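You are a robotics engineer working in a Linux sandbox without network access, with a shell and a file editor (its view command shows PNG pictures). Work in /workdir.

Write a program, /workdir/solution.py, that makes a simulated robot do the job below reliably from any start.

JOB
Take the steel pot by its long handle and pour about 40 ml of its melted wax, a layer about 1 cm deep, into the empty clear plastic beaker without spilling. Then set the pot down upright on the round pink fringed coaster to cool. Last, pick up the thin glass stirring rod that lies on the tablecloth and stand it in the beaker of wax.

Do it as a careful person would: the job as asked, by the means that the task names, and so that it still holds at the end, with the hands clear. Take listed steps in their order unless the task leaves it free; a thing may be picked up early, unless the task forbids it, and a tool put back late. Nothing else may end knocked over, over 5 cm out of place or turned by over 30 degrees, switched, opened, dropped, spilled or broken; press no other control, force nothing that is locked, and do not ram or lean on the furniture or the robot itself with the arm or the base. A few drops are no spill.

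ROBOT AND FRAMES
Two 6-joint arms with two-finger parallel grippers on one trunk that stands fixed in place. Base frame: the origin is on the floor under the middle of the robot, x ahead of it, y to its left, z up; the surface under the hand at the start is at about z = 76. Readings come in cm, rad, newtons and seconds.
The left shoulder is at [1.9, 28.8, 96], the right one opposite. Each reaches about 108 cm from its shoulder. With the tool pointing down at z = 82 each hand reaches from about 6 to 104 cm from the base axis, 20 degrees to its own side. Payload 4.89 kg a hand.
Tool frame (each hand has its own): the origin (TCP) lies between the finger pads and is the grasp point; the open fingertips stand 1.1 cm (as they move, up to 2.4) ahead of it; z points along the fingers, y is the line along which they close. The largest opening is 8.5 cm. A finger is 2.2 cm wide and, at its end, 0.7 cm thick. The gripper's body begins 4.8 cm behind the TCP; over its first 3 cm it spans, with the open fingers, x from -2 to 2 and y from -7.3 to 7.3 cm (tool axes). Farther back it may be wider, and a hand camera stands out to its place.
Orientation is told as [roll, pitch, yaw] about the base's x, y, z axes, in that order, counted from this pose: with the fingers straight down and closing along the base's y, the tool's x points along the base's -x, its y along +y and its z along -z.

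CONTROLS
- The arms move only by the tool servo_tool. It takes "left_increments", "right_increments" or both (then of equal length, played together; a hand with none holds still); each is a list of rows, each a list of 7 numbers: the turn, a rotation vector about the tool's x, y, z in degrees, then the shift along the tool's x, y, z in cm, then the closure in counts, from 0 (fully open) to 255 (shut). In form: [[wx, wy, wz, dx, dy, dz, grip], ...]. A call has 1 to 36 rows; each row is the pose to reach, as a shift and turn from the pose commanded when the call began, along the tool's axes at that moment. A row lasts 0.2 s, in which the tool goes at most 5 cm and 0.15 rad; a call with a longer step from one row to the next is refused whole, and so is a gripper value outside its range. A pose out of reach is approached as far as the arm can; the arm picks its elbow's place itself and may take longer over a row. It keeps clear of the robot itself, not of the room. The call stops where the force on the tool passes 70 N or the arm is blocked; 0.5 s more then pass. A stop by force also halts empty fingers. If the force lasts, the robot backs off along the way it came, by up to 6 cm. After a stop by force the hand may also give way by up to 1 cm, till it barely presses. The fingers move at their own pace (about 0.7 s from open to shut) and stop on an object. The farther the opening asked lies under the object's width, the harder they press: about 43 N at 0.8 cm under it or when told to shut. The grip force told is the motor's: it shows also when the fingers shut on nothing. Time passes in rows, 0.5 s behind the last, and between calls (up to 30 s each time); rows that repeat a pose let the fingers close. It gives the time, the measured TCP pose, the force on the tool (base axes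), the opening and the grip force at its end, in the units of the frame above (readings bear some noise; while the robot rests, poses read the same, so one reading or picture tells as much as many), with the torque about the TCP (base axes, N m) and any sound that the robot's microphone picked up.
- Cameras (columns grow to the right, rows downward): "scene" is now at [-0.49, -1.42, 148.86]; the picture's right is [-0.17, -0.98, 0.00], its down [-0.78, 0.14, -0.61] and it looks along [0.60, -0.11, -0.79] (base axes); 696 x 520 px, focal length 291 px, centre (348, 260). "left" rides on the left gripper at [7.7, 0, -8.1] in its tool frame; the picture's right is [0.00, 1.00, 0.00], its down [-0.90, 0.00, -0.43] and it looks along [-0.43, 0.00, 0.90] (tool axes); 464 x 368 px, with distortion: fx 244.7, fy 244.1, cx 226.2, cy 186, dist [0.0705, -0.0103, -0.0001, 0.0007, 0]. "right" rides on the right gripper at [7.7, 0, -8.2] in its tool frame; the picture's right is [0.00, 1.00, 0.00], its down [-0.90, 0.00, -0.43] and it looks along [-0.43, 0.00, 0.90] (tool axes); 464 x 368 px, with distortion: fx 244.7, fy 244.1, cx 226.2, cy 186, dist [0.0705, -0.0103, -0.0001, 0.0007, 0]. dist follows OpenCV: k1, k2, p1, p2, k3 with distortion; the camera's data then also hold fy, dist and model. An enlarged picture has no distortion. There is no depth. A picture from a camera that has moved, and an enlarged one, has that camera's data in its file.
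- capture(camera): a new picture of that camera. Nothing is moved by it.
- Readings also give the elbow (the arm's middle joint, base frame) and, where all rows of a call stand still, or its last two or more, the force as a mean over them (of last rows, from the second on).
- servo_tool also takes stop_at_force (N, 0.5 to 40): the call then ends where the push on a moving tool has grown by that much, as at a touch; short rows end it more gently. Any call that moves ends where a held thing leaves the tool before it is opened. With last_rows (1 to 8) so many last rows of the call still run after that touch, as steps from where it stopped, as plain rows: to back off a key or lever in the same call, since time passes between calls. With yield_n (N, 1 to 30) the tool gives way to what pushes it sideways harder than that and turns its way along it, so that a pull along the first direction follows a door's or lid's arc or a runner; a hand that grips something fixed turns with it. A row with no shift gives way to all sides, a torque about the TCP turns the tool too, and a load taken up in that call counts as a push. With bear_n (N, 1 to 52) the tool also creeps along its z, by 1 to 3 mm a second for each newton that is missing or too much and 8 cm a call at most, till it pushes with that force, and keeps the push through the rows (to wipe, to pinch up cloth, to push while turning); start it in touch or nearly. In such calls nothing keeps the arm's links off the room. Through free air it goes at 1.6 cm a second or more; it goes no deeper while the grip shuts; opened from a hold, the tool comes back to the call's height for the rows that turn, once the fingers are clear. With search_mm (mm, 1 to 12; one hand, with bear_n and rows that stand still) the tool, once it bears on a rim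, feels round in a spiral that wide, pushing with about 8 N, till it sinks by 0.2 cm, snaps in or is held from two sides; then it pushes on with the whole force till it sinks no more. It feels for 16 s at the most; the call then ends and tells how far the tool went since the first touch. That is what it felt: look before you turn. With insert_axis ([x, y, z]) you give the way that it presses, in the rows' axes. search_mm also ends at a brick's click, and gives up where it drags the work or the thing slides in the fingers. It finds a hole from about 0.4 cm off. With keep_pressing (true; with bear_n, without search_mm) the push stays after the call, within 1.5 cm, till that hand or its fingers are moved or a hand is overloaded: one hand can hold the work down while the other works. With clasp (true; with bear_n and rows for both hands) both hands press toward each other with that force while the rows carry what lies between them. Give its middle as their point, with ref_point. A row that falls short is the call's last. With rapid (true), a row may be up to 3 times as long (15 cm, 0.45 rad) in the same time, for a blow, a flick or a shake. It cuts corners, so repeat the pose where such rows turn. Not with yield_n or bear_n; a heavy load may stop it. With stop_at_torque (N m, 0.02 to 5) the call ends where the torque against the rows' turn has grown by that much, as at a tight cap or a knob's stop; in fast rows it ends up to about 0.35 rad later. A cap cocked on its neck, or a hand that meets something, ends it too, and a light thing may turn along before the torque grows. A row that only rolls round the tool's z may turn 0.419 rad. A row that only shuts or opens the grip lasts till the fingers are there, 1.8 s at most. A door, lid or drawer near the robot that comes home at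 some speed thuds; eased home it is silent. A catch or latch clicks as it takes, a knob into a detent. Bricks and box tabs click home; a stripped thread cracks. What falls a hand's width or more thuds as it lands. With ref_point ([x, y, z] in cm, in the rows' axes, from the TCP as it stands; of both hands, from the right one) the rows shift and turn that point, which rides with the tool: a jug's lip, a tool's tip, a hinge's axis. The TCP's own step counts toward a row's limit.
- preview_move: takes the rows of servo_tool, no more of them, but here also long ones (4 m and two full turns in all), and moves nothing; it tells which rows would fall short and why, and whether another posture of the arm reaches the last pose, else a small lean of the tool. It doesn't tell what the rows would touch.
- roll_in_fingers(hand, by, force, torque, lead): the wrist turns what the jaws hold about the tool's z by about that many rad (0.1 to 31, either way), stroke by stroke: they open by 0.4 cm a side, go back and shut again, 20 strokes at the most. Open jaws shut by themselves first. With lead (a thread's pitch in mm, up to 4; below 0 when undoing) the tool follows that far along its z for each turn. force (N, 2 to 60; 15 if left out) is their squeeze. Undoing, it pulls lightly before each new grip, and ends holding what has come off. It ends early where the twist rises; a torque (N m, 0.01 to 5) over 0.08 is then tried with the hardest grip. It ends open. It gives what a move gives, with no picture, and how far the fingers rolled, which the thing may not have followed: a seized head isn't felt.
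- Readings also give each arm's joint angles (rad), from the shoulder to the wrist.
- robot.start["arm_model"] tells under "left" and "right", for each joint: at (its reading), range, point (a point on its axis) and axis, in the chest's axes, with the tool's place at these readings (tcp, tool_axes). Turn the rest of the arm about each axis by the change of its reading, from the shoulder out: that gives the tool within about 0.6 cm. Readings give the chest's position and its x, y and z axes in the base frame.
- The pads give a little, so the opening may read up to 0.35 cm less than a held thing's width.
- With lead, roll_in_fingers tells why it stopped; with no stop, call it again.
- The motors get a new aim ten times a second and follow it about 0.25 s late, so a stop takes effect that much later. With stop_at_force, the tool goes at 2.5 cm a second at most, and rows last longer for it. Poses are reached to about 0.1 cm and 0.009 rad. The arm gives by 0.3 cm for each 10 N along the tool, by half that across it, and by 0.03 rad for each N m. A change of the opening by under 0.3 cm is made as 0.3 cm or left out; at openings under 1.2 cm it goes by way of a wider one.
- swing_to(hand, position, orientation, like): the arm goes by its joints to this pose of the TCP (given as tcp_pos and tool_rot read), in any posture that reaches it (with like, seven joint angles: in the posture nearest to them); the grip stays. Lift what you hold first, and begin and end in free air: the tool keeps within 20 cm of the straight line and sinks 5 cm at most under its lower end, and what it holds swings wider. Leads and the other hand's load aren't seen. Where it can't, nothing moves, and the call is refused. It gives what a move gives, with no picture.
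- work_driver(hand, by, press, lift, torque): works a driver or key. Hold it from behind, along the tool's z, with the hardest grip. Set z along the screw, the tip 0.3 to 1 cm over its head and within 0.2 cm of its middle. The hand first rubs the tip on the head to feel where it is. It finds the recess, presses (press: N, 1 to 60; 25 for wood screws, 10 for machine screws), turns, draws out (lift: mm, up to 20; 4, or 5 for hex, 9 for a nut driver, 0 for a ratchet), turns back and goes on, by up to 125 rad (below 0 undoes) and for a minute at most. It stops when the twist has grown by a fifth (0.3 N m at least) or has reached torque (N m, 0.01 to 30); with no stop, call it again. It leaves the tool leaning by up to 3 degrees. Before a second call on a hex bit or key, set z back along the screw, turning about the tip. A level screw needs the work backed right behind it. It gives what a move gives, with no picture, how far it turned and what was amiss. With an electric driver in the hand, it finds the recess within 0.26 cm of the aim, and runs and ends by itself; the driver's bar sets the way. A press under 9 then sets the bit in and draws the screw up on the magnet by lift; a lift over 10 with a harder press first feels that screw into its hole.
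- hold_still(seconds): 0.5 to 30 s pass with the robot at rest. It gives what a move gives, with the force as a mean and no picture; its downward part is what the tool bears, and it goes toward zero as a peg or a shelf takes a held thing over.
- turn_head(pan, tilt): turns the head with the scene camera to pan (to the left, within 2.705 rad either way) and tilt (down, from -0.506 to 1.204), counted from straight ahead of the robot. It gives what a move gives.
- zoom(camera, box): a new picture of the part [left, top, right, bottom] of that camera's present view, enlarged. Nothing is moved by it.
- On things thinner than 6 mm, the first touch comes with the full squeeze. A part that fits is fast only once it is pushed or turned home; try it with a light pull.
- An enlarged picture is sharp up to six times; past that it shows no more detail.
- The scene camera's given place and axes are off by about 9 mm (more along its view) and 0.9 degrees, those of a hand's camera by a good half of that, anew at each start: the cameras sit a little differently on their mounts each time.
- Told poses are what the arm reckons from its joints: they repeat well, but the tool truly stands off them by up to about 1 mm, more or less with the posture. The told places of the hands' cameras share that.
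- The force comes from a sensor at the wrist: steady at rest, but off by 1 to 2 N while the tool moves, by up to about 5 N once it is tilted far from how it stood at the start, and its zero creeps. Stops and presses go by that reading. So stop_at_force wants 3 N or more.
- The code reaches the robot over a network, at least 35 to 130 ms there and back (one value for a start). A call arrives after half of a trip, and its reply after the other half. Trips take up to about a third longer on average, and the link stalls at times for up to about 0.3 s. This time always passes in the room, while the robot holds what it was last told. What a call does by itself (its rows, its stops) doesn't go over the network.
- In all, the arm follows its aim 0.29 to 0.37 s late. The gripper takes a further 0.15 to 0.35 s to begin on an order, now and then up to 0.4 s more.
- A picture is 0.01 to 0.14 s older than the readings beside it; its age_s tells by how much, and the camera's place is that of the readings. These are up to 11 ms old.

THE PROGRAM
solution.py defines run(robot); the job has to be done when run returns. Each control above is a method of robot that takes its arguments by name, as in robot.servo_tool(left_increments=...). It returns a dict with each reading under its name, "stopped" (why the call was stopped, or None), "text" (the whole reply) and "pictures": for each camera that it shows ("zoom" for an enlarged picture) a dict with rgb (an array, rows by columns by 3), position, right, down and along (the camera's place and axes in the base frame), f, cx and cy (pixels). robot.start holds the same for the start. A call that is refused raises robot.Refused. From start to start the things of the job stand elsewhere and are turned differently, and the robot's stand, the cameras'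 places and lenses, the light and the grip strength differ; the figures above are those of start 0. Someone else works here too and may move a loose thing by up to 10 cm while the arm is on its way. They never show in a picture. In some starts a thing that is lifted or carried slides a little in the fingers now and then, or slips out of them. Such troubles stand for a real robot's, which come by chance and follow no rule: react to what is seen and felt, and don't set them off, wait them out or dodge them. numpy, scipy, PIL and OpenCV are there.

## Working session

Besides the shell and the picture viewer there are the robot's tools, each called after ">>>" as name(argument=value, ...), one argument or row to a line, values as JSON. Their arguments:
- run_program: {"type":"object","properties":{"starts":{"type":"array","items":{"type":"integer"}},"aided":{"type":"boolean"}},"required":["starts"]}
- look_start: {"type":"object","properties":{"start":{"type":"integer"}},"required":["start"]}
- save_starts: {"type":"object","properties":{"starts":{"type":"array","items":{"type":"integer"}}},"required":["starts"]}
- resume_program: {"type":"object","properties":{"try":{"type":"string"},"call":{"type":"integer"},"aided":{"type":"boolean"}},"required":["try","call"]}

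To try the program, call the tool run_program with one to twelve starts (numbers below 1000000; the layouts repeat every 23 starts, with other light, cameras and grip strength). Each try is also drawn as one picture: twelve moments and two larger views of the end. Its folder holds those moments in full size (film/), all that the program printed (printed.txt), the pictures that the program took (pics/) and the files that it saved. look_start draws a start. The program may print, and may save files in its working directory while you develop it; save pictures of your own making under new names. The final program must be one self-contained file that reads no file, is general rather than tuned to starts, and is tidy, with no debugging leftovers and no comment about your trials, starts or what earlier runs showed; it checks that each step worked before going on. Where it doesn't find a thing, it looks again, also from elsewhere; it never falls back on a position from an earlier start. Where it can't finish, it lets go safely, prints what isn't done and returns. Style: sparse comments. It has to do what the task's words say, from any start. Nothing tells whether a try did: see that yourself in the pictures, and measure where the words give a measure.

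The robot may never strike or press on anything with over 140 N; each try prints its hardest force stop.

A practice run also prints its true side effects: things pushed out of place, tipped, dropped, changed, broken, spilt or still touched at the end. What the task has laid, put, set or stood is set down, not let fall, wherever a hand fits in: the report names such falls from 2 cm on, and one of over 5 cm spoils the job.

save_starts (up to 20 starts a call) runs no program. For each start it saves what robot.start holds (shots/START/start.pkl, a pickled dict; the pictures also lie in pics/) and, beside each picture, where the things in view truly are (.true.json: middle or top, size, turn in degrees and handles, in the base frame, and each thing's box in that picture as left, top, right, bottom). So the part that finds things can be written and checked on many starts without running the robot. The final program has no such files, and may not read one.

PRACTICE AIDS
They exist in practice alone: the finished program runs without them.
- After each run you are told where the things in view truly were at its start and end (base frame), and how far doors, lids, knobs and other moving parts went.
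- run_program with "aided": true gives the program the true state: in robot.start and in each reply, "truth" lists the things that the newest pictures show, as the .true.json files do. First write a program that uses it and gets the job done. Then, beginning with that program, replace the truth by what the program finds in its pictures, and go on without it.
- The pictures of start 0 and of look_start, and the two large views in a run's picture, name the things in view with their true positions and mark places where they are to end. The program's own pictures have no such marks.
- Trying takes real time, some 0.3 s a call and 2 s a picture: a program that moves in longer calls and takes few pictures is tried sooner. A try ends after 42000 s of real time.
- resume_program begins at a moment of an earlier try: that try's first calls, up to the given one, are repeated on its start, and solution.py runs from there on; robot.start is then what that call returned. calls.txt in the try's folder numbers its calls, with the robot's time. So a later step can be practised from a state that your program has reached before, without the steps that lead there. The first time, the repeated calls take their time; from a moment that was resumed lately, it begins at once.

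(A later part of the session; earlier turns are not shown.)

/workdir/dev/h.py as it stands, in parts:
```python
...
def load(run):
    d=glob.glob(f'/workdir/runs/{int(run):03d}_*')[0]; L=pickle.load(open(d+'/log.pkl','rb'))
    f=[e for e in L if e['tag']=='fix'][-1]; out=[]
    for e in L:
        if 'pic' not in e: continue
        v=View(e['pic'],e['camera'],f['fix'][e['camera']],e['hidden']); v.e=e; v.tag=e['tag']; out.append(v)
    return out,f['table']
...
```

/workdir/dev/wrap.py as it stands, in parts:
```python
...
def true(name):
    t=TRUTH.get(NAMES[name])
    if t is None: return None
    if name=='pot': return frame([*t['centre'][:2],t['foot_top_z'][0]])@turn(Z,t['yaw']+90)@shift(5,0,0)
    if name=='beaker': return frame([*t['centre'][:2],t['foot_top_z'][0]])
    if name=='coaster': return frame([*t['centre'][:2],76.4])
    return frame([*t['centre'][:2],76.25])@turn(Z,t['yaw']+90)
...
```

```bash
cd /workdir; cat runs/013_start19/printed.txt; cat dev/h.py dev/kin.py; cat dev/mont.py
```

```text
[0] get_ready
[32] cal ({'left': [0.03, 0.08, -0.46, 0.4, -0.35, 0.04], 'right': [-0.07, -0.22, 0.16, 0.34, 0.16, 1.22], 'scene': [0.67, 0.22, 0.03, 0.12, 0.09, -0.44]}, np.float64(76.01))
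[32]  find pot 0.796 err [0.1, 0.0, -0.0] -0.1 
[32]  find beaker 0.503 err [-0.2, -0.0, 0.1] 0.0 
[32]  find coaster 0.100 err [-0.0, 0.1, 0.0] 0.0 
[32]  find rod 0.743 err [-0.0, 0.0, 0.0] 0.1 
[32] take_pot
[51]  find pot 0.786 err [-0.2, 0.1, 0.1] 0.1 
[59]  find pot 0.784 err [-0.2, 0.0, 0.1] -0.2 
[64]  find pot 0.803 err [-0.2, 0.1, 0.0] 0.2 
[70]   fit_held_pot 0.82 err [0.0, -0.0, -0.0] tilt 0.8/1 slide [0.1, -0.4, 0.4] [0.17, -0.07, 0.05] w 0.44
[72] pour
[80]   fit_held_pot 0.83 err [-0.1, -0.0, 0.0] tilt 0.2/0 slide [0.2, -0.4, 0.4] [0.09, -0.16, 0.08] w 0.44
[80]  find beaker 0.637 err [-0.0, -0.0, 0.1] 0.0 
[84]  find beaker 0.585 err [-0.1, 0.0, 0.0] 0.0 
[86]   fit_held_pot 0.76 err [0.0, -0.5, -0.1] tilt 1.1/0 slide [0.6, 0.2, 5.6] [0.35, -1.32, 0.01] w 0.44
[89]   fit_held_pot 0.80 err [-0.0, 0.1, 0.1] tilt 20.3/20 slide [0.3, -0.5, 0.6] [0.08, -0.14, 0.13] w 0.44
[89]  find beaker 0.568 err [-0.1, -0.2, -0.2] 0.0 
[94] pour -> 1.2
1.2
[94] set_pot_on_coaster
[98]  find coaster 0.100 err [-0.1, 0.0, 0.0] 0.0 
[98] standing_place
[98] standing_place -> (-30, 10)
[105]   fit_held_pot 0.86 err [-0.2, -0.1, 0.1] tilt 8.3/7 slide [1.3, -0.4, 7.6] [0.24, -0.97, 0.02] w 0.44
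[105]  find coaster 0.094 err [-0.0, 0.1, 0.0] 0.0 
[108]   fit_held_pot 0.84 err [-0.1, -0.1, -0.0] tilt 11.0/9 slide [0.8, -0.1, 6.8] [0.32, -0.83, -0.01] w 0.44
[108]  find coaster 0.092 err [-0.1, 0.0, 0.0] 0.0 
[108] release_pot
[120] pot_on_coaster
[120]  find pot 0.849 err [-0.1, 0.0, 0.0] -0.6 
[120]  find coaster 0.014 err [3.6, 11.3, 0.0] 0.0 (under pot) 
[120] pot_on_coaster -> True
[131] take_rod
[133]  find rod 0.839 err [-0.1, 0.0, 0.0] 0.0 
[140]  find rod 0.697 err [-0.1, -0.0, 0.0] -0.1 
[142]  find rod 0.694 err [-0.0, -0.0, 0.0] 0.1 
[149]   ! right stopped in row 11 (right hand): the force on the tool changed by as much as was asked; the commanded pose now lies on the row's line, as far along as the tool got miss [0.03, 0.04, 0.67] 0.1 at [41.05, -22.99, 78.62] F [-0.5, -0.8, 1.2]
[151]   grip 255 w 0.47 tcp [41.0, -23.08, 78.73] F [-1.0, -0.3, 1.0]
[153] put_rod_in_beaker
[155]   ! right stopped in row 5 (right hand): the held thing left the tool; the commanded pose is now the measured one miss [0.02, 0.08, -0.05] 0.0 at [41.03, -23.01, 90.43] F [-0.5, -0.4, 0.2]
the rod slipped out of the fingers
[169] rod_in_beaker
[169]  find beaker 0.587 err [-0.2, -0.1, -0.0] 0.0 
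[169]   find_standing_rod 0.07 err [33.7, 19.3, 8.0] tilt 35.6/90 w 0.0
[169] rod_in_beaker -> False
[169]  find rod 0.854 err [-0.1, 0.0, 0.0] 0.3 
[169] take_rod
[176]  find rod 0.934 err [-0.1, 0.0, 0.0] 0.3 
[184]  find rod 0.629 err [-0.1, 0.0, 0.0] 0.2 
[186]  find rod 0.674 err [0.0, -0.0, 0.0] 0.3 
[192]   ! right stopped in row 11 (right hand): the force on the tool changed by as much as was asked; the commanded pose now lies on the row's line, as far along as the tool got miss [0.01, 0.04, 0.68] 0.0 at [41.04, -23.14, 78.63] F [-0.4, -0.6, 1.0]
[195]   grip 255 w 0.44 tcp [41.04, -23.14, 78.76] F [-0.6, -0.8, 0.8]
[197] put_rod_in_beaker
[199]  find beaker 0.573 err [-0.1, -0.1, -0.0] 0.0 
[211]   fit_held_rod 0.69 err [-0.1, 0.1, -0.1] tilt 21.6/21 change [-0.0, -0.4, -0.0] [-0.01, 0.03, -0.04] w 0.44
[211]  find beaker 0.575 err [-0.1, -0.0, -0.0] 0.0 
[216]   fit_held_rod 0.51 err [-0.1, -0.0, -0.1] tilt 22.4/22 change [0.0, 0.1, -0.0] [-0.0, -0.03, -0.0] w 0.44
[223]   grip 164 w 2.99 tcp [83.67, -4.01, 92.42] F [-0.7, -0.3, 1.1]
[230] rod_in_beaker
[230]  find beaker 0.552 err [-0.1, -0.1, 0.0] 0.0 
[230]   find_standing_rod 0.58 err [-0.2, 0.1, 0.1] tilt 35.5/34 w 2.99
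[230] rod_in_beaker -> True
[236] wall 496 cpu 35 {'melting pot': ([44.2, -7.9, 79.6], -121.0, 0), 'plastic beaker': ([81.8, -5.5, 81.6], -132.0, 0), 'fringed coaster': ([48.0, -11.3, 76.2], -75.0, 0), 'glass stirring rod': ([83.1, -4.4, 84.2], 146.0, 34)}
import sys,pickle,time,glob
for f in ('src/1_core.py','src/2_see.py'): exec(compile(open('/workdir/'+f).read(),f,'exec'))
sys.path.insert(0,'/workdir/dev'); from mont import mont
np.set_printoptions(precision=2,suppress=True,linewidth=170)
def load(run):
    d=glob.glob(f'/workdir/runs/{int(run):03d}_*')[0]; L=pickle.load(open(d+'/log.pkl','rb'))
    f=[e for e in L if e['tag']=='fix'][-1]; out=[]
    for e in L:
        if 'pic' not in e: continue
        v=View(e['pic'],e['camera'],f['fix'][e['camera']],e['hidden']); v.e=e; v.tag=e['tag']; out.append(v)
    return out,f['table']
def t_pot(v):
    t=v.e['truth']['melting pot']; return frame([*t['centre'][:2],t['foot_top_z'][0]])@turn(Z,t['yaw']+90)@shift(5,0,0)
def t_beaker(v):
    t=v.e['truth']['plastic beaker']; return np.array([*t['centre'][:2],t['foot_top_z'][0]])
def t_coaster(v): return np.array([*v.e['truth']['fringed coaster']['centre'][:2],76.])
def t_rod(v):
    t=v.e['truth']['glass stirring rod']; return frame([*t['centre'][:2],76.25])@turn(Z,t['yaw']+90)
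def draw(v,pts,k=2,col=(0,0,255),im=None):
    if im is None: im=cv2.resize(v.rgb[...,::-1],None,fx=k,fy=k,interpolation=cv2.INTER_CUBIC)
    for p in (v.project(pts)+.5)*k-.5:
        if np.abs(p).max()<5000: cv2.circle(im,(int(round(p[0]*8)),int(round(p[1]*8))),8,col,-1,cv2.LINE_AA,3)
    return im
def edge_pts(v,shape,pose):
    p,t,r=shape; p=place(pose,p); t=t@pose[:3,:3].T
    return p+r*unit(np.cross(p-v.position,t))
import numpy as np
from scipy.spatial.transform import Rotation as Rot
class Chain:
    def __init__(self, start, hand):
        m = start["arm_model"][hand]
        chest, axes = np.array(start["chest position"]), np.array(start["chest axes"]).T
        self.at, self.range = np.array(m["at"]), np.array(m["range"])
        self.points = chest + np.array(m["point"]) @ axes.T
        self.axes = np.array(m["axis"]) @ axes.T
        self.tcp, self.tool = chest + axes @ m["tcp"], axes @ np.array(m["tool_axes"]).T
    def forward(self, q):
        r, t, pts, axes = np.eye(3), np.zeros(3), [], []
        for p, a, e in zip(self.points, self.axes, Rot.from_rotvec(self.axes * (q - self.at)[:, None]).as_matrix()):
            pts.append(r @ p + t); axes.append(r @ a)
            r, t = r @ e, t + r @ (p - e @ p)
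        return r @ self.tcp + t, r @ self.tool, np.array(pts), np.array(axes)
    def inverse(self, p, r, q):
        q = np.array(q, float)
        for _ in range(80):
            p1, r1, pts, axes = self.forward(q)
            e = np.r_[(p - p1) / 30, Rot.from_matrix(r @ r1.T).as_rotvec()]
            if np.abs(e).max() < 1e-3:
                return q
            j = np.vstack([np.cross(axes, p1 - pts).T / 30, axes.T])
            d = j.T @ np.linalg.solve(j @ j.T + 1e-3 * np.eye(6), e)
            q = np.clip(q + d * min(1, 0.3 / np.abs(d).max()), *self.range.T)
import sys,cv2,numpy as np
def mont(files,out,cols=2,w=696,h=520):
    ims=[]
    for f in files:
        im=cv2.imread(f) if isinstance(f,str) else f
        s=min(w/im.shape[1],h/im.shape[0])
        im=cv2.resize(im,None,fx=s,fy=s,interpolation=cv2.INTER_CUBIC if s>1 else cv2.INTER_AREA)
        c=np.zeros((h,w,3),np.uint8); c[:im.shape[0],:im.shape[1]]=im[:h,:w]
        if isinstance(f,str): cv2.putText(c,'/'.join(f.split('/')[-3::2]),(4,14),0,0.45,(0,0,255),1)
        ims.append(c)
    while len(ims)%cols: ims.append(np.zeros((h,w,3),np.uint8))
    cv2.imwrite(out,np.vstack([np.hstack(ims[i:i+cols]) for i in range(0,len(ims),cols)]))
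if __name__=='__main__':
    cols=int(sys.argv[2].split(':')[0]); w=int(sys.argv[2].split(':')[1]) if ':' in sys.argv[2] else 696
    mont(sys.argv[3:],sys.argv[1],cols,w,int(w*0.78))
```

```bash
cd /workdir; P=runs/013_start11/pics; python3 dev/mont.py view/a.png 3:600 $P/038_zoom.png $P/039_zoom.png $P/043_zoom.png $P/044_zoom.png $P/049_zoom.png $P/050_zoom.png $P/059_zoom.png $P/060_zoom.png $P/064_zoom.png; sed -n 28,100p runs/013_start11/calls.txt | cut -c1-150
```

```text
28 60.3 s zoom
29 62.5 s servo_tool
30 65.2 s servo_tool
31 65.3 s zoom
32 65.4 s zoom
33 74.9 s servo_tool
34 76.8 s servo_tool
35 76.9 s zoom
36 77.0 s zoom
37 79.4 s servo_tool
38 84.8 s servo_tool
39 87.0 s servo_tool
40 87.1 s zoom
41 87.3 s zoom
42 87.8 s zoom
43 88.0 s zoom
44 90.5 s servo_tool
45 91.8 s servo_tool
46 91.9 s zoom
47 92.1 s zoom
48 94.4 s servo_tool
49 94.5 s zoom
50 94.6 s zoom
51 97.7 s servo_tool
52 97.8 s zoom
53 98.0 s zoom
54 98.5 s zoom
55 98.6 s zoom
56 101.2 s servo_tool
57 102.4 s servo_tool
58 103.3 s servo_tool
59 104.6 s servo_tool
60 107.6 s servo_tool
61 107.7 s zoom
62 107.8 s zoom
63 108.1 s preview_move
64 108.2 s preview_move
65 108.3 s preview_move
66 115.6 s servo_tool
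67 115.7 s zoom
68 115.8 s zoom
69 116.3 s zoom
70 116.5 s zoom
71 118.8 s servo_tool
72 118.9 s zoom
73 119.1 s zoom
74 119.5 s zoom
75 119.7 s zoom
76 121.6 s servo_tool
77 123.4 s servo_tool
78 126.7 s servo_tool
79 128.2 s servo_tool
80 129.1 s servo_tool
```

View /workdir/view/a.png

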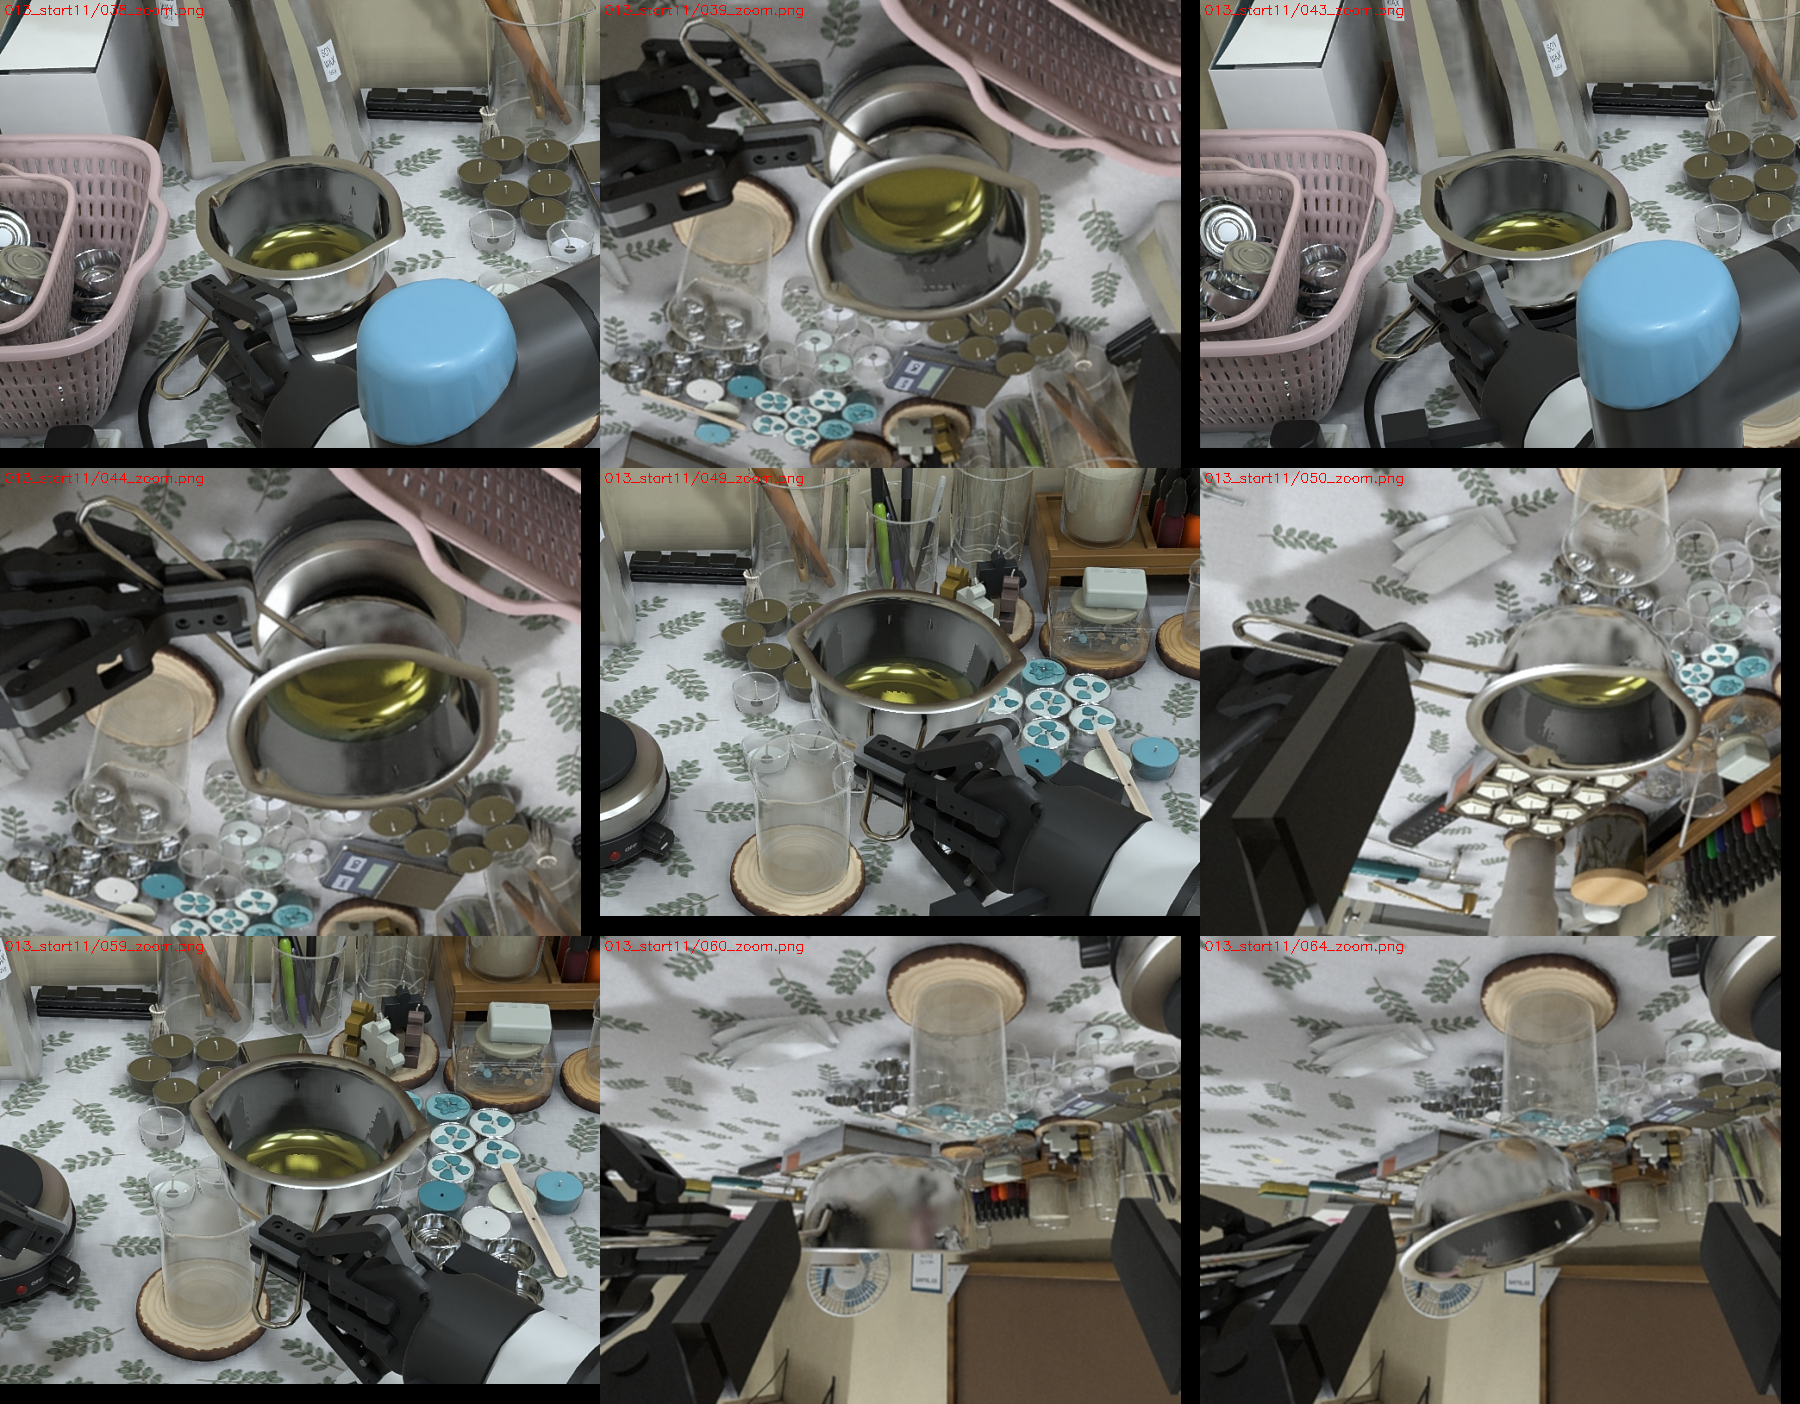

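```bash
cd /workdir; cat > solution.py <<'E'
import numpy as np
def run(robot):
    def P(t,s): print(t,s['time_s'],s['right_tcp_pos'],s['right_tool_rot'],'w',s['right_grip_width'],'gf',s['right_grasp_force'],'F',s['right_wrist_force'],'T',s['right_ft_torque'],s.get('stopped'),[ (t['centre'],t['yaw'],t['tilt']) for t in s.get('truth',[]) if t['name']=='melting pot'])
    s=robot.start; P('start',s); print(s['text'][:600])
    s=robot.hold_still(seconds=1); P('rest',s)
    s=robot.capture(camera='left'); P('cap',s)
    for i in range(4):
        s=robot.servo_tool(right_increments=[[0,0,0,0,0.25,0,255],[0,0,0,0,0.5,0,255]]); P('up',s)
        s=robot.capture(camera='left'); P('cap',s)
    s=robot.hold_still(seconds=3); P('rest',s)
    s=robot.servo_tool(right_increments=[[0,0,0,0,0,0,255]]); P('regrip',s)
    s=robot.capture(camera='left'); P('cap',s)
E
```

```text
(no output)
```

>>> resume_program(
  try="013_start11",
  call=33,
  aided=true,
)

```text
start 11: the program crashed; ended at 77 s after 2 calls; force stops 0; side effects: melting pot is still touched; picture: runs/014_start11/film.png
truly, at the start (base frame, cm): melting pot middle [78.2, 17.4, 86.4], turned -109.0 degrees; plastic beaker middle [76.8, -0.5, 81.6], turned -132.0 degrees; fringed coaster middle [37.7, 1.8, 76.2], turned -6.0 degrees; glass stirring rod middle [43.0, -18.0, 76.2], turned -90.0 degrees; wax beaker top [76.8, -0.5, 77.5], turned -132.0 degrees; paper tissue middle [67.4, -15.2, 76.5], its own corners [[68.8, -10.4, 76.2], [68.4, -10.4, 76.2], [68.4, -10.4, 76.3], [68.8, -10.5, 76.4]], 28% lying open; paper tissue middle [68.1, -16.4, 76.7], its own corners [[68.5, -11.4, 76.6], [68.1, -11.4, 76.6], [68.1, -11.4, 76.7], [68.5, -11.5, 76.7]], 29% lying open; power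 strip switch middle [61.9, 31.2, 79.0], turned to 12.0 degrees (shut -12.0, open 12.0); paper tissue middle [67.3, -13.7, 76.2], its own corners [[69.5, -9.2, 76.0], [69.1, -9.1, 76.1], [69.0, -9.1, 76.1], [69.4, -9.3, 76.2]], 29% lying open; empty tealight tin middle [77.5, 35.6, 86.8], turned -93.0 degrees; empty tealight tin middle [74.9, 42.8, 87.0], turned -107.0 degrees; empty tealight tin middle [76.3, 35.2, 84.7], turned -74.0 degrees; empty tealight tin middle [75.0, 39.6, 85.5], turned -90.0 degrees; empty tealight tin middle [80.1, 34.5, 87.2], turned -80.0 degrees; empty tealight tin middle [75.3, 37.2, 84.0], turned -91.0 degrees; hot plate plug middle [70.0, 31.3, 79.0], turned -90.0 degrees
truly, at the end (base frame, cm): melting pot middle [78.2, 17.4, 86.4], turned -109.0 degrees; plastic beaker middle [76.8, -0.5, 81.6], turned -132.0 degrees; fringed coaster middle [37.7, 1.8, 76.2], turned -6.0 degrees; wax beaker top [76.8, -0.5, 77.5], turned -132.0 degrees; hot plate plug middle [70.0, 31.3, 79.0], turned -90.0 degrees; hot plate middle [83.0, 16.0, 79.6], turned -90.0 degrees; heat dial middle [78.6, 9.9, 78.2], turned to 0.0 degrees (shut 0.0, open 180.0); empty tealight tin middle [76.3, 35.2, 84.7], turned -74.0 degrees; hot plate cord middle [63.8, 25.7, 74.9]; power strip middle [66.3, 31.3, 77.4], turned -90.0 degrees; empty tealight tin middle [80.1, 34.5, 87.2], turned -80.0 degrees; empty tealight tin middle [77.5, 35.6, 86.8], turned -93.0 degrees; power strip switch middle [61.9, 31.2, 79.0], turned to 12.0 degrees (shut -12.0, open 12.0); empty tealight tin middle [75.3, 37.2, 84.0], turned -91.0 degrees; empty tealight tin middle [79.8, 36.4, 84.5], turned -89.0 degrees; empty tealight tin middle [78.2, 33.9, 77.1], turned -53.0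 degrees
truly, parts that move: power strip switch turns from -12 (shut) to 12 (open) degrees: 12 at the start, 12 to 12 on the way, 12 at the end; heat dial turns from 0 (shut) to 180 (open) degrees: 0 at the start, 0 to 0 on the way, 0 at the end
start 74.9 [70.98, 19.69, 89.05] [1.534, 0.065, -0.894] w 0.43 gf 6.8 F [-2.9, 3.2, -2.1] T [0.12, -0.23, -0.55] None [([78.2, 17.4, 86.4], -109.0, 0)]
time_s: 74.9
left_tcp_pos: [67.09, 32.91, 115.41]
left_tool_rot: [0.0, -0.254, -1.002]
left_wrist_force: [-0.8, 0.9, -0.9]
left_mean force: [-0.83, 0.91, -0.79]
left_ft_torque: [-0.17, -0.09, -0.02]
left_grip_width: 8.53
left_grasp_force: 0.0
left_joint angles: [-0.164, 0.171, 0.0, 1.403, 1.676, 1.339, -1.154]
left_elbow: [13.22, 42.5, 137.88]
right_tcp_pos: [70.98, 19.69, 89.05]
right_tool_rot: [1.534, 0.065, -0.894]
right_wrist_force: [-2.9, 3.2, -2.1]
right_mean force: [-3.14, 3.06, -2.03]
right_ft_torque: [0.12, -0.23, -0.55]
right_grip_width: 0.43
right_grasp_force: 6.8
right_joint angles
rest 76.5 [70.98, 19.69, 89.05] [1.534, 0.065, -0.894] w 0.43 gf 6.8 F [-3.1, 3.2, -1.8] T [0.09, -0.18, -0.58] None [([78.2, 17.4, 86.4], -109.0, 0)]
Traceback (most recent call last):
  File "solution.py", line 6, in run
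    s=robot.capture(camera='left'); P('cap',s)
                                    ~^^^^^^^^^
  File "solution.py", line 3, in P
    def P(t,s): print(t,s['time_s'],s['right_tcp_pos'],s['right_tool_rot'],'w',s['right_grip_width'],'gf',s['right_grasp_force'],'F',s['right_wrist_force'],'T',s['right_ft_torque'],s.get('stopped'),[ (t['centre'],t['yaw'],t['tilt']) for t in s.get('truth',[]) if t['name']=='melting pot'])
                        ~^^^^^^^^^^
KeyError: 'time_s'
```

```bash
cd /workdir; cat > solution.py <<'E'
import numpy as np
def run(robot):
    def P(t,s): print(t,s['time_s'],s['right_tcp_pos'],'w',s['right_grip_width'],'gf',s['right_grasp_force'],'F',s['right_wrist_force'],'T',s['right_ft_torque'],s.get('stopped'),[ (t['centre'],t['yaw'],t['tilt']) for t in s.get('truth',[]) if t['name']=='melting pot'])
    s=robot.start; P('start',s)
    s=robot.hold_still(seconds=1); P('rest',s)
    s=robot.servo_tool(right_increments=[[0,0,0,0,0,0,255]]); P('255',s)
    s=robot.servo_tool(right_increments=[[0,0,0,0,0,0,200]]); P('200',s)
    s=robot.servo_tool(right_increments=[[0,0,0,0,0,0,255]]); P('255',s)
    s=robot.hold_still(seconds=1); P('rest',s)
    for i in range(4):
        s=robot.servo_tool(right_increments=[[0,0,0,0,0.25,0,255],[0,0,0,0,0.5,0,255]]); P('up',s)
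    s=robot.capture(camera='left'); print([ (t['centre'],t['yaw'],t['tilt']) for t in s.get('truth',[]) if t['name']=='melting pot'])
    s=robot.hold_still(seconds=3); P('rest',s)
E
ls runs/013_start11; head -c 600 runs/013_start11/calls.txt
```

```text
calls.txt
film
film.png
finds.pkl
log.pkl
pics
printed.txt
solution.py
1 3.1 s servo_tool
2 5.0 s servo_tool
3 6.3 s turn_head
4 6.5 s capture
5 6.6 s zoom
6 6.8 s zoom
7 6.9 s zoom
8 7.0 s zoom
9 10.2 s servo_tool
10 10.3 s capture
11 13.1 s servo_tool
12 13.2 s capture
13 17.9 s servo_tool
14 18.0 s capture
15 21.5 s servo_tool
16 25.6 s servo_tool
17 25.8 s capture
18 28.3 s servo_tool
19 28.4 s capture
20 33.1 s servo_tool
21 51.5 s servo_tool
22 51.7 s zoom
23 51.8 s zoom
24 56.9 s swing_to
25 58.4 s servo_tool
26 60.0 s servo_tool
27 60.1 s zoom
28 60.3 s zoom
29 62.5 s servo_tool
30 65.2 s servo_tool
31 65.3 s zoom
32 65.4 s zoom
33 74.9 s servo_tool
34 76
```

>>> resume_program(
  try="013_start11",
  call=33,
  aided=true,
)

```text
start 11: the program ran to its end; ended at 90 s after 11 calls; force stops 0; side effects: melting pot is still touched; picture: runs/015_start11/film.png
truly, at the start (base frame, cm): melting pot middle [78.2, 17.4, 86.4], turned -109.0 degrees; plastic beaker middle [76.8, -0.5, 81.6], turned -132.0 degrees; fringed coaster middle [37.7, 1.8, 76.2], turned -6.0 degrees; glass stirring rod middle [43.0, -18.0, 76.2], turned -90.0 degrees; wax beaker top [76.8, -0.5, 77.5], turned -132.0 degrees; paper tissue middle [67.4, -15.2, 76.5], its own corners [[68.8, -10.4, 76.2], [68.4, -10.4, 76.2], [68.4, -10.4, 76.3], [68.8, -10.5, 76.4]], 28% lying open; paper tissue middle [68.1, -16.4, 76.7], its own corners [[68.5, -11.4, 76.6], [68.1, -11.4, 76.6], [68.1, -11.4, 76.7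], [68.5, -11.5, 76.7]], 29% lying open; power strip switch middle [61.9, 31.2, 79.0], turned to 12.0 degrees (shut -12.0, open 12.0); paper tissue middle [67.3, -13.7, 76.2], its own corners [[69.5, -9.2, 76.0], [69.1, -9.1, 76.1], [69.0, -9.1, 76.1], [69.4, -9.3, 76.2]], 29% lying open; empty tealight tin middle [77.5, 35.6, 86.8], turned -93.0 degrees; empty tealight tin middle [74.9, 42.8, 87.0], turned -107.0 degrees; empty tealight tin middle [76.3, 35.2, 84.7], turned -74.0 degrees; empty tealight tin middle [75.0, 39.6, 85.5], turned -90.0 degrees; empty tealight tin middle [80.1, 34.5, 87.2], turned -80.0 degrees; empty tealight tin middle [75.3, 37.2, 84.0], turned -91.0 degrees; hot plate plug middle [70.0, 31.3, 79.0], turned -90.0 degrees
truly, at the end (base frame, cm): melting pot middle [78.3, 17.4, 88.4], turned -109.0 degrees; plastic beaker middle [76.8, -0.5, 81.6], turned -132.0 degrees; fringed coaster middle [37.7, 1.8, 76.2], turned -6.0 degrees; wax beaker top [76.8, -0.5, 77.5], turned -132.0 degrees; hot plate plug middle [70.0, 31.3, 79.0], turned -90.0 degrees; hot plate middle [83.0, 16.0, 79.6], turned -90.0 degrees; empty tealight tin middle [76.3, 35.2, 84.7], turned -73.0 degrees; heat dial middle [78.6, 9.9, 78.2], turned to 0.0 degrees (shut 0.0, open 180.0); empty tealight tin middle [80.1, 34.5, 87.2], turned -80.0 degrees; empty tealight tin middle [77.5, 35.6, 86.8], turned -93.0 degrees; power strip middle [66.3, 31.3, 77.4], turned -90.0 degrees; hot plate cord middle [63.8, 25.7, 74.9]; power strip switch middle [61.9, 31.2, 79.0], turned to 12.0 degrees (shut -12.0, open 12.0); empty tealight tin middle [75.3, 37.2, 84.0], turned -91.0 degrees; empty tealight tin middle [79.8, 36.4, 84.5], turned -89.0 degrees; empty tealight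 tin middle [80.9, 37.0, 85.8], turned -88.0 degrees
truly, parts that move: power strip switch turns from -12 (shut) to 12 (open) degrees: 12 at the start, 12 to 12 on the way, 12 at the end; heat dial turns from 0 (shut) to 180 (open) degrees: 0 at the start, 0 to 0 on the way, 0 at the end
start 74.9 [70.98, 19.69, 89.05] w 0.43 gf 6.8 F [-2.9, 3.2, -2.1] T [0.12, -0.23, -0.55] None [([78.2, 17.4, 86.4], -109.0, 0)]
rest 76.5 [70.98, 19.69, 89.05] w 0.43 gf 6.8 F [-3.1, 3.2, -1.8] T [0.09, -0.18, -0.58] None [([78.2, 17.4, 86.4], -109.0, 0)]
255 77.4 [70.98, 19.69, 89.05] w 0.43 gf 6.5 F [-3.1, 3.2, -2.1] T [0.12, -0.22, -0.59] None [([78.2, 17.4, 86.4], -109.0, 0)]
200 78.7 [70.98, 19.69, 89.05] w 1.8 gf 0.0 F [-3.3, 3.0, -2.5] T [0.15, -0.39, -0.6] None [([78.2, 17.4, 86.4], -109.0, 0)]
255 80.3 [70.96, 19.67, 88.97] w 0.43 gf 38.7 F [-2.7, 2.8, -2.7] T [0.23, -0.2, -0.53] None [([78.2, 17.4, 86.4], -109.0, 1)]
rest 81.9 [70.97, 19.67, 88.98] w 0.43 gf 38.6 F [-2.3, 2.9, -2.5] T [0.22, -0.15, -0.52] None [([78.2, 17.4, 86.4], -109.0, 1)]
up 83.0 [70.96, 19.69, 89.47] w 0.43 gf 39.3 F [-2.7, 2.2, -4.8] T [0.25, -0.16, -0.46] None [([78.2, 17.4, 86.9], -109.0, 1)]
up 84.1 [70.97, 19.68, 89.96] w 0.43 gf 38.9 F [-2.7, 3.0, -5.2] T [0.28, -0.2, -0.55] None [([78.2, 17.4, 87.5], -109.0, 1)]
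up 85.2 [71.05, 19.66, 90.49] w 0.43 gf 38.7 F [-2.7, 3.2, -4.8] T [0.26, -0.14, -0.58] None [([78.3, 17.4, 88.0], -109.0, 1)]
up 86.4 [71.05, 19.65, 91.0] w 0.43 gf 38.8 F [-2.5, 2.8, -5.3] T [0.29, -0.2, -0.51] None [([78.3, 17.4, 88.5], -109.0, 1)]
[([78.3, 17.4, 88.5], -109.0, 1)]
rest 90.1 [71.05, 19.64, 90.99] w 0.43 gf 38.7 F [-2.1, 3.0, -5.4] T [0.3, -0.21, -0.49] None [([78.3, 17.4, 88.4], -109.0, 1)]
```

```bash
cd /workdir; python3 - <<'E'
import json,glob
f=sorted(glob.glob('shots/0/pics/*.true.json')+glob.glob('shots/0/*.true.json'))
print(f)
d=json.load(open([x for x in f if 'scene' in x][0]))
d=d if isinstance(d,list) else d.get('things',d)
for t in d:
    if any(k in t['name'] for k in ('wax','pot','beaker','coaster','rod')): print(t)
print(len(d)); print(sorted({t['name'] for t in d}))
E
tail -30 runs/011_start1/printed.txt | cut -c1-200
```

```text
['shots/0/pics/000_left.true.json', 'shots/0/pics/000_right.true.json', 'shots/0/pics/000_scene.true.json']
{'name': 'melting pot', 'centre': [78.2, 12.4, 86.4], 'size': [12.4, 28.9, 6.5], 'yaw': -109.0, 'tilt': 0, 'foot_top_z': [83.2, 89.7], 'handles': [[70.1, 15.2, 89.1]], 'box': [251, 159, 297, 216]}
{'name': 'plastic beaker', 'centre': [76.8, -5.5, 81.6], 'size': [7.3, 7.1, 9.1], 'yaw': -132.0, 'tilt': 0, 'foot_top_z': [77.1, 86.2], 'box': [315, 181, 338, 215]}
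{'name': 'fringed coaster', 'centre': [52.3, -2.5, 76.2], 'size': [11.4, 11.4, 0.4], 'yaw': 61.0, 'tilt': 0, 'foot_top_z': [76.0, 76.4], 'box': [310, 252, 347, 282]}
{'name': 'glass stirring rod', 'centre': [43.0, -23.0, 76.2], 'size': [0.5, 0.5, 16.0], 'yaw': -90.0, 'tilt': 90, 'foot_top_z': [76.0, 76.5], 'box': [395, 262, 409, 307]}
{'name': 'wax beaker', 'top': [76.8, -5.5, 77.5], 'size': [4.6, 4.6], 'yaw': -132.0}
16
['empty tealight tin', 'fringed coaster', 'glass stirring rod', 'hot plate cord', 'hot plate plug', 'melting pot', 'paper tissue', 'plastic beaker', 'power strip', 'power strip switch', 'wax beaker']
above 95.3 held [1.03, 2.35, 9.96, 0.85, 0.38, -0.01] 0.6 err [-1.2 -1.7  0.4] 0.7 1 0.48 [0.8, 2.1, -1.8] [0.03, 0.22, -0.28]
(37.7, 1.8) 8 []
(37.7, 1.8) 15 [-15, 0]
(42.8, 15.2) 8 [-15, 0, 15, 30, 45]
(42.8, 15.2) 15 [-15, 0, 15, 30, 45]
(48, -11.3) 8 [-60, -45, -30, -15]
(48, -11.3) 15 [-60, -45, -30, -15]
(53.2, 7.2) 8 [-45, -30, -15, 0, 15, 30]
(53.2, 7.2) 15 [-45, -30, -15, 0, 15, 30]
(64, 13.3) 8 [-15, 0, 15, 30, 45]
(64, 13.3) 15 [-15, 0, 15, 30, 45]
(50, -6.5) 8 [-60, -45, -30, -15, 15]
(50, -6.5) 15 [-45, -30, -15, 0, 15]
(40, -12) 8 [-45]
(40, -12) 15 [-45, -30, -15]
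(60, -20) 8 [-60, -45, -30, -15, 0]
(60, -20) 15 [-60, -45, -30, -15, 0]
above4 115.8 held [1.5, 2.72, 9.81, 0.85, 0.44, 0.03] 0.56 err [-1.2 -1.5  0.8] 9.7 10 0.48 [1.5, 1.8, -1.5] [-0.08, 0.29, -0.15]
1.0 [1.2, 1.2, -2.1] [0.0, 0.23, -0.13]
0.4 [0.9, 1.6, -1.3] [-0.06, 0.29, -0.2]
0.2 [1.5, 2.2, -1.5] [-0.06, 0.28, -0.22]
0 [0.7, 1.7, -1.3] [-0.06, 0.3, -0.22]
-0.2 [1.5, 1.6, -1.6] [-0.04, 0.26, -0.16]
-0.4 [0.1, 1.4, 0.0] [-0.05, 0.1, -0.25]
down 134.0 held [1.11, 1.78, 10.02, 0.88, 0.41, -0.1] 0.56 err [-1.1 -1.5  0.7] 10.3 10 0.44 [1.6, 2.0, -2.3] [0.0, 0.21, -0.18]
open 1.5 136.7 held [10.12, 3.37, 6.79, 0.76, 0.32, -0.38] 0.56 err [-1.  -1.4  1.2] 5.6 5 1.48 [1.0, 1.6, -0.5] [-0.05, 0.01, -0.18]
open 2.5 138.5 held [10.1, 1.59, 6.91, 0.57, 0.32, -0.88] 0.57 err [-0.8 -1.3  1.3] 3.9 4 2.52 [1.1, 1.6, -0.9] [-0.02, -0.03, -0.17]
open 3.5 140.4 held [10.17, 0.11, 7.32, 0.48, 0.24, -1.34] 0.56 err [-0.7 -1.3  1.5] 2.5 2 3.52 [1.2, 1.8, -0.8] [-0.04, -0.02, -0.19]
open 4.5 142.1 held [10.51, -1.52, 7.56, 0.29, 0.17, -1.82] 0.56 err [-0.6 -1.3  1.8] 0.8 1 4.52 [1.2, 1.8, -1.1] [-0.02, -0.06, -0.19]
{'name': 'melting pot', 'centre': [50.1, -0.6, 79.6], 'size': [12.4, 28.9, 6.5], 'yaw': -99.0, 'tilt': 0, 'foot_top_z': [76.4, 82.9], 'handles': [[41.8, 0.7, 82.3]]} [55.6 -1.1 76. ] [55.0384417  -1.3
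```

```bash
cd /workdir; for s in 1 3 5 22; do echo == $s; grep -E "fit_held|standing_place ->|find pot|!" runs/013_start$s/printed.txt | cut -c1-170; done
```

```text
== 1
[34]  find pot 0.820 err [0.2, 0.2, -0.3] 0.2 
[53]  find pot 0.812 err [-0.1, 0.1, -0.1] 0.1 
[61]  find pot 0.801 err [-0.1, 0.1, -0.1] -0.0 
[66]  find pot 0.807 err [-0.1, 0.1, -0.1] 0.2 
[74]   fit_held_pot 0.80 err [-0.0, 0.1, -0.1] tilt 0.7/1 slide [0.2, -0.4, 0.2] [-0.04, -0.02, -0.01] w 0.44
[84]   fit_held_pot 0.81 err [-0.1, 0.1, -0.1] tilt 1.0/1 slide [0.5, 0.1, -1.4] [0.13, 0.12, -0.05] w 0.44
[91]   fit_held_pot 0.82 err [-0.2, 0.2, 0.0] tilt 0.1/1 slide [0.7, 0.1, -1.0] [-0.04, 0.11, 0.06] w 0.44
[94]   fit_held_pot 0.80 err [-0.1, 0.1, 0.1] tilt 19.8/20 slide [0.5, 0.3, -0.5] [0.08, 0.0, 0.14] w 0.44
[104] standing_place -> (-10, 10)
[110]   fit_held_pot 0.86 err [0.0, 0.0, -0.0] tilt 10.0/10 slide [0.3, -0.0, 2.8] [0.45, 0.38, -0.03] w 0.44
[113]   fit_held_pot 0.87 err [0.0, 0.1, -0.0] tilt 10.4/10 slide [0.3, 0.6, 2.8] [0.5, 0.36, 0.01] w 0.48
[125]  find pot 0.836 err [-0.0, 0.1, -0.1] -0.3 
[133]   ! right None miss [-0.35, 2.96, -0.74] 0.4 at [43.65, -27.04, 107.18] F [0.5, 2.4, -1.0]
[134]   ! right None miss [-0.15, 2.82, -0.73] 0.5 at [43.85, -27.18, 107.19] F [1.0, 1.5, -0.9]
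== 3
[33]  find pot 0.823 err [0.3, 0.1, -0.1] 0.3 
[51]  find pot 0.801 err [0.1, 0.1, -0.1] -0.1 
[59]  find pot 0.781 err [0.1, 0.1, -0.0] 0.0 
[64]  find pot 0.787 err [0.0, 0.1, -0.0] 0.1 
[72]   fit_held_pot 0.80 err [0.1, 0.0, -0.0] tilt 0.4/1 slide [-0.0, -0.1, -0.9] [0.12, 0.06, -0.02] w 0.44
[81]   fit_held_pot 0.81 err [0.0, 0.0, 0.0] tilt 0.6/1 slide [0.1, -0.2, 2.2] [0.37, -0.56, -0.03] w 0.44
[87]   fit_held_pot 0.77 err [0.2, 0.0, -0.1] tilt 1.0/1 slide [0.8, -0.0, 2.5] [0.43, -0.5, -0.02] w 0.44
[90]   fit_held_pot 0.82 err [0.0, -0.0, 0.1] tilt 20.6/21 slide [0.5, -0.4, 2.9] [0.28, -0.66, 0.08] w 0.44
[100] standing_place -> (-10, 10)
[107]   fit_held_pot 0.85 err [0.1, 0.1, -0.1] tilt 10.3/10 slide [-0.0, -0.6, 2.3] [0.36, -0.49, -0.02] w 0.44
[110]   fit_held_pot 0.81 err [0.2, 0.0, -0.1] tilt 10.3/10 slide [-0.1, -0.6, 2.1] [0.4, -0.47, -0.08] w 0.44
[122]  find pot 0.860 err [0.0, 0.1, -0.0] 0.2 
[130]   ! right None miss [-1.86, 4.51, -0.97] 0.3 at [42.14, -25.49, 106.99] F [0.5, 3.3, 1.8]
[131]   ! right None miss [-1.66, 4.29, -0.88] 0.3 at [42.34, -25.71, 107.08] F [-0.1, 3.3, 1.3]
== 5
[32]  find pot 0.823 err [0.1, 0.2, -0.1] 0.2 
[51]  find pot 0.800 err [0.0, 0.1, -0.0] -0.0 
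[59]  find pot 0.793 err [0.1, 0.1, -0.1] -0.0 
[64]  find pot 0.803 err [-0.0, 0.2, -0.0] 0.3 
[71]   fit_held_pot 0.82 err [0.0, 0.1, 0.1] tilt 0.5/1 slide [0.1, -0.3, 0.3] [-0.1, -0.1, -0.05] w 0.44
[81]   fit_held_pot 0.80 err [0.0, 0.1, -0.2] tilt 0.7/0 slide [0.6, 0.4, -0.3] [0.51, 0.5, -0.15] w 0.44
[87]   fit_held_pot 0.79 err [0.1, 0.1, -0.2] tilt 1.0/0 slide [0.9, 0.7, 0.5] [0.53, 0.5, -0.2] w 0.48
[90]   fit_held_pot 0.83 err [-0.1, 0.2, 0.0] tilt 20.9/21 slide [0.3, 0.7, 0.6] [0.36, 0.46, 0.09] w 0.48
[99] standing_place -> (-10, 10)
[105]   fit_held_pot 0.85 err [0.0, 0.1, -0.1] tilt 9.7/9 slide [0.3, 0.5, -0.1] [0.49, 0.49, -0.1] w 0.48
[108]   fit_held_pot 0.85 err [0.1, 0.2, -0.0] tilt 10.2/10 slide [0.6, 0.5, 0.2] [0.44, 0.47, 0.04] w 0.48
[120]  find pot 0.829 err [0.1, 0.1, -0.1] -0.3 
[127]   ! right None miss [-1.76, 5.31, -2.32] 0.2 at [42.24, -24.69, 105.53] F [5.0, -2.4, 0.2]
[128]   ! right None miss [-1.57, 5.05, -2.2] 0.2 at [42.43, -24.95, 105.65] F [4.5, -1.5, 0.2]
== 22
[33]  find pot 0.765 err [0.1, 0.2, -0.1] 0.3 
[50]  find pot 0.785 err [-0.1, 0.1, 0.0] 0.1 
[58]  find pot 0.788 err [-0.1, 0.1, 0.0] 0.0 
[64]  find pot 0.816 err [-0.1, 0.1, 0.1] 0.3 
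[71]   fit_held_pot 0.81 err [-0.1, 0.0, 0.0] tilt 0.7/1 slide [0.2, -0.2, 0.0] [0.01, -0.05, 0.16] w 0.44
[80]   fit_held_pot 0.80 err [-0.0, -0.0, 0.1] tilt 0.5/1 slide [0.1, -0.3, -0.4] [-0.01, -0.0, 0.13] w 0.44
[87]   fit_held_pot 0.74 err [-0.5, 0.0, 0.4] tilt 1.3/0 slide [1.3, -0.2, 0.6] [-0.38, -0.27, 0.43] w 0.44
[90]   fit_held_pot 0.81 err [-0.0, -0.0, 0.2] tilt 21.4/21 slide [0.2, -0.3, 0.7] [-0.05, -0.25, 0.25] w 0.44
[99] standing_place -> (-10, 10)
[104]   fit_held_pot 0.82 err [0.0, 0.1, 0.1] tilt 9.9/10 slide [0.1, -0.7, -0.0] [0.05, -0.07, 0.08] w 0.44
[107]   fit_held_pot 0.83 err [-0.1, 0.1, 0.1] tilt 10.5/10 slide [-0.1, -0.5, -0.0] [-0.03, -0.08, 0.14] w 0.44
[119]  find pot 0.846 err [0.0, 0.1, -0.0] 0.0 
[127]   ! right None miss [0.44, 3.38, -0.69] 0.0 at [44.44, -26.62, 107.39] F [2.2, -0.4, -0.8]
[128]   ! right None miss [0.51, 3.27, -0.71] 0.4 at [44.51, -26.73, 107.37] F [2.1, -0.8, -0.7]
```

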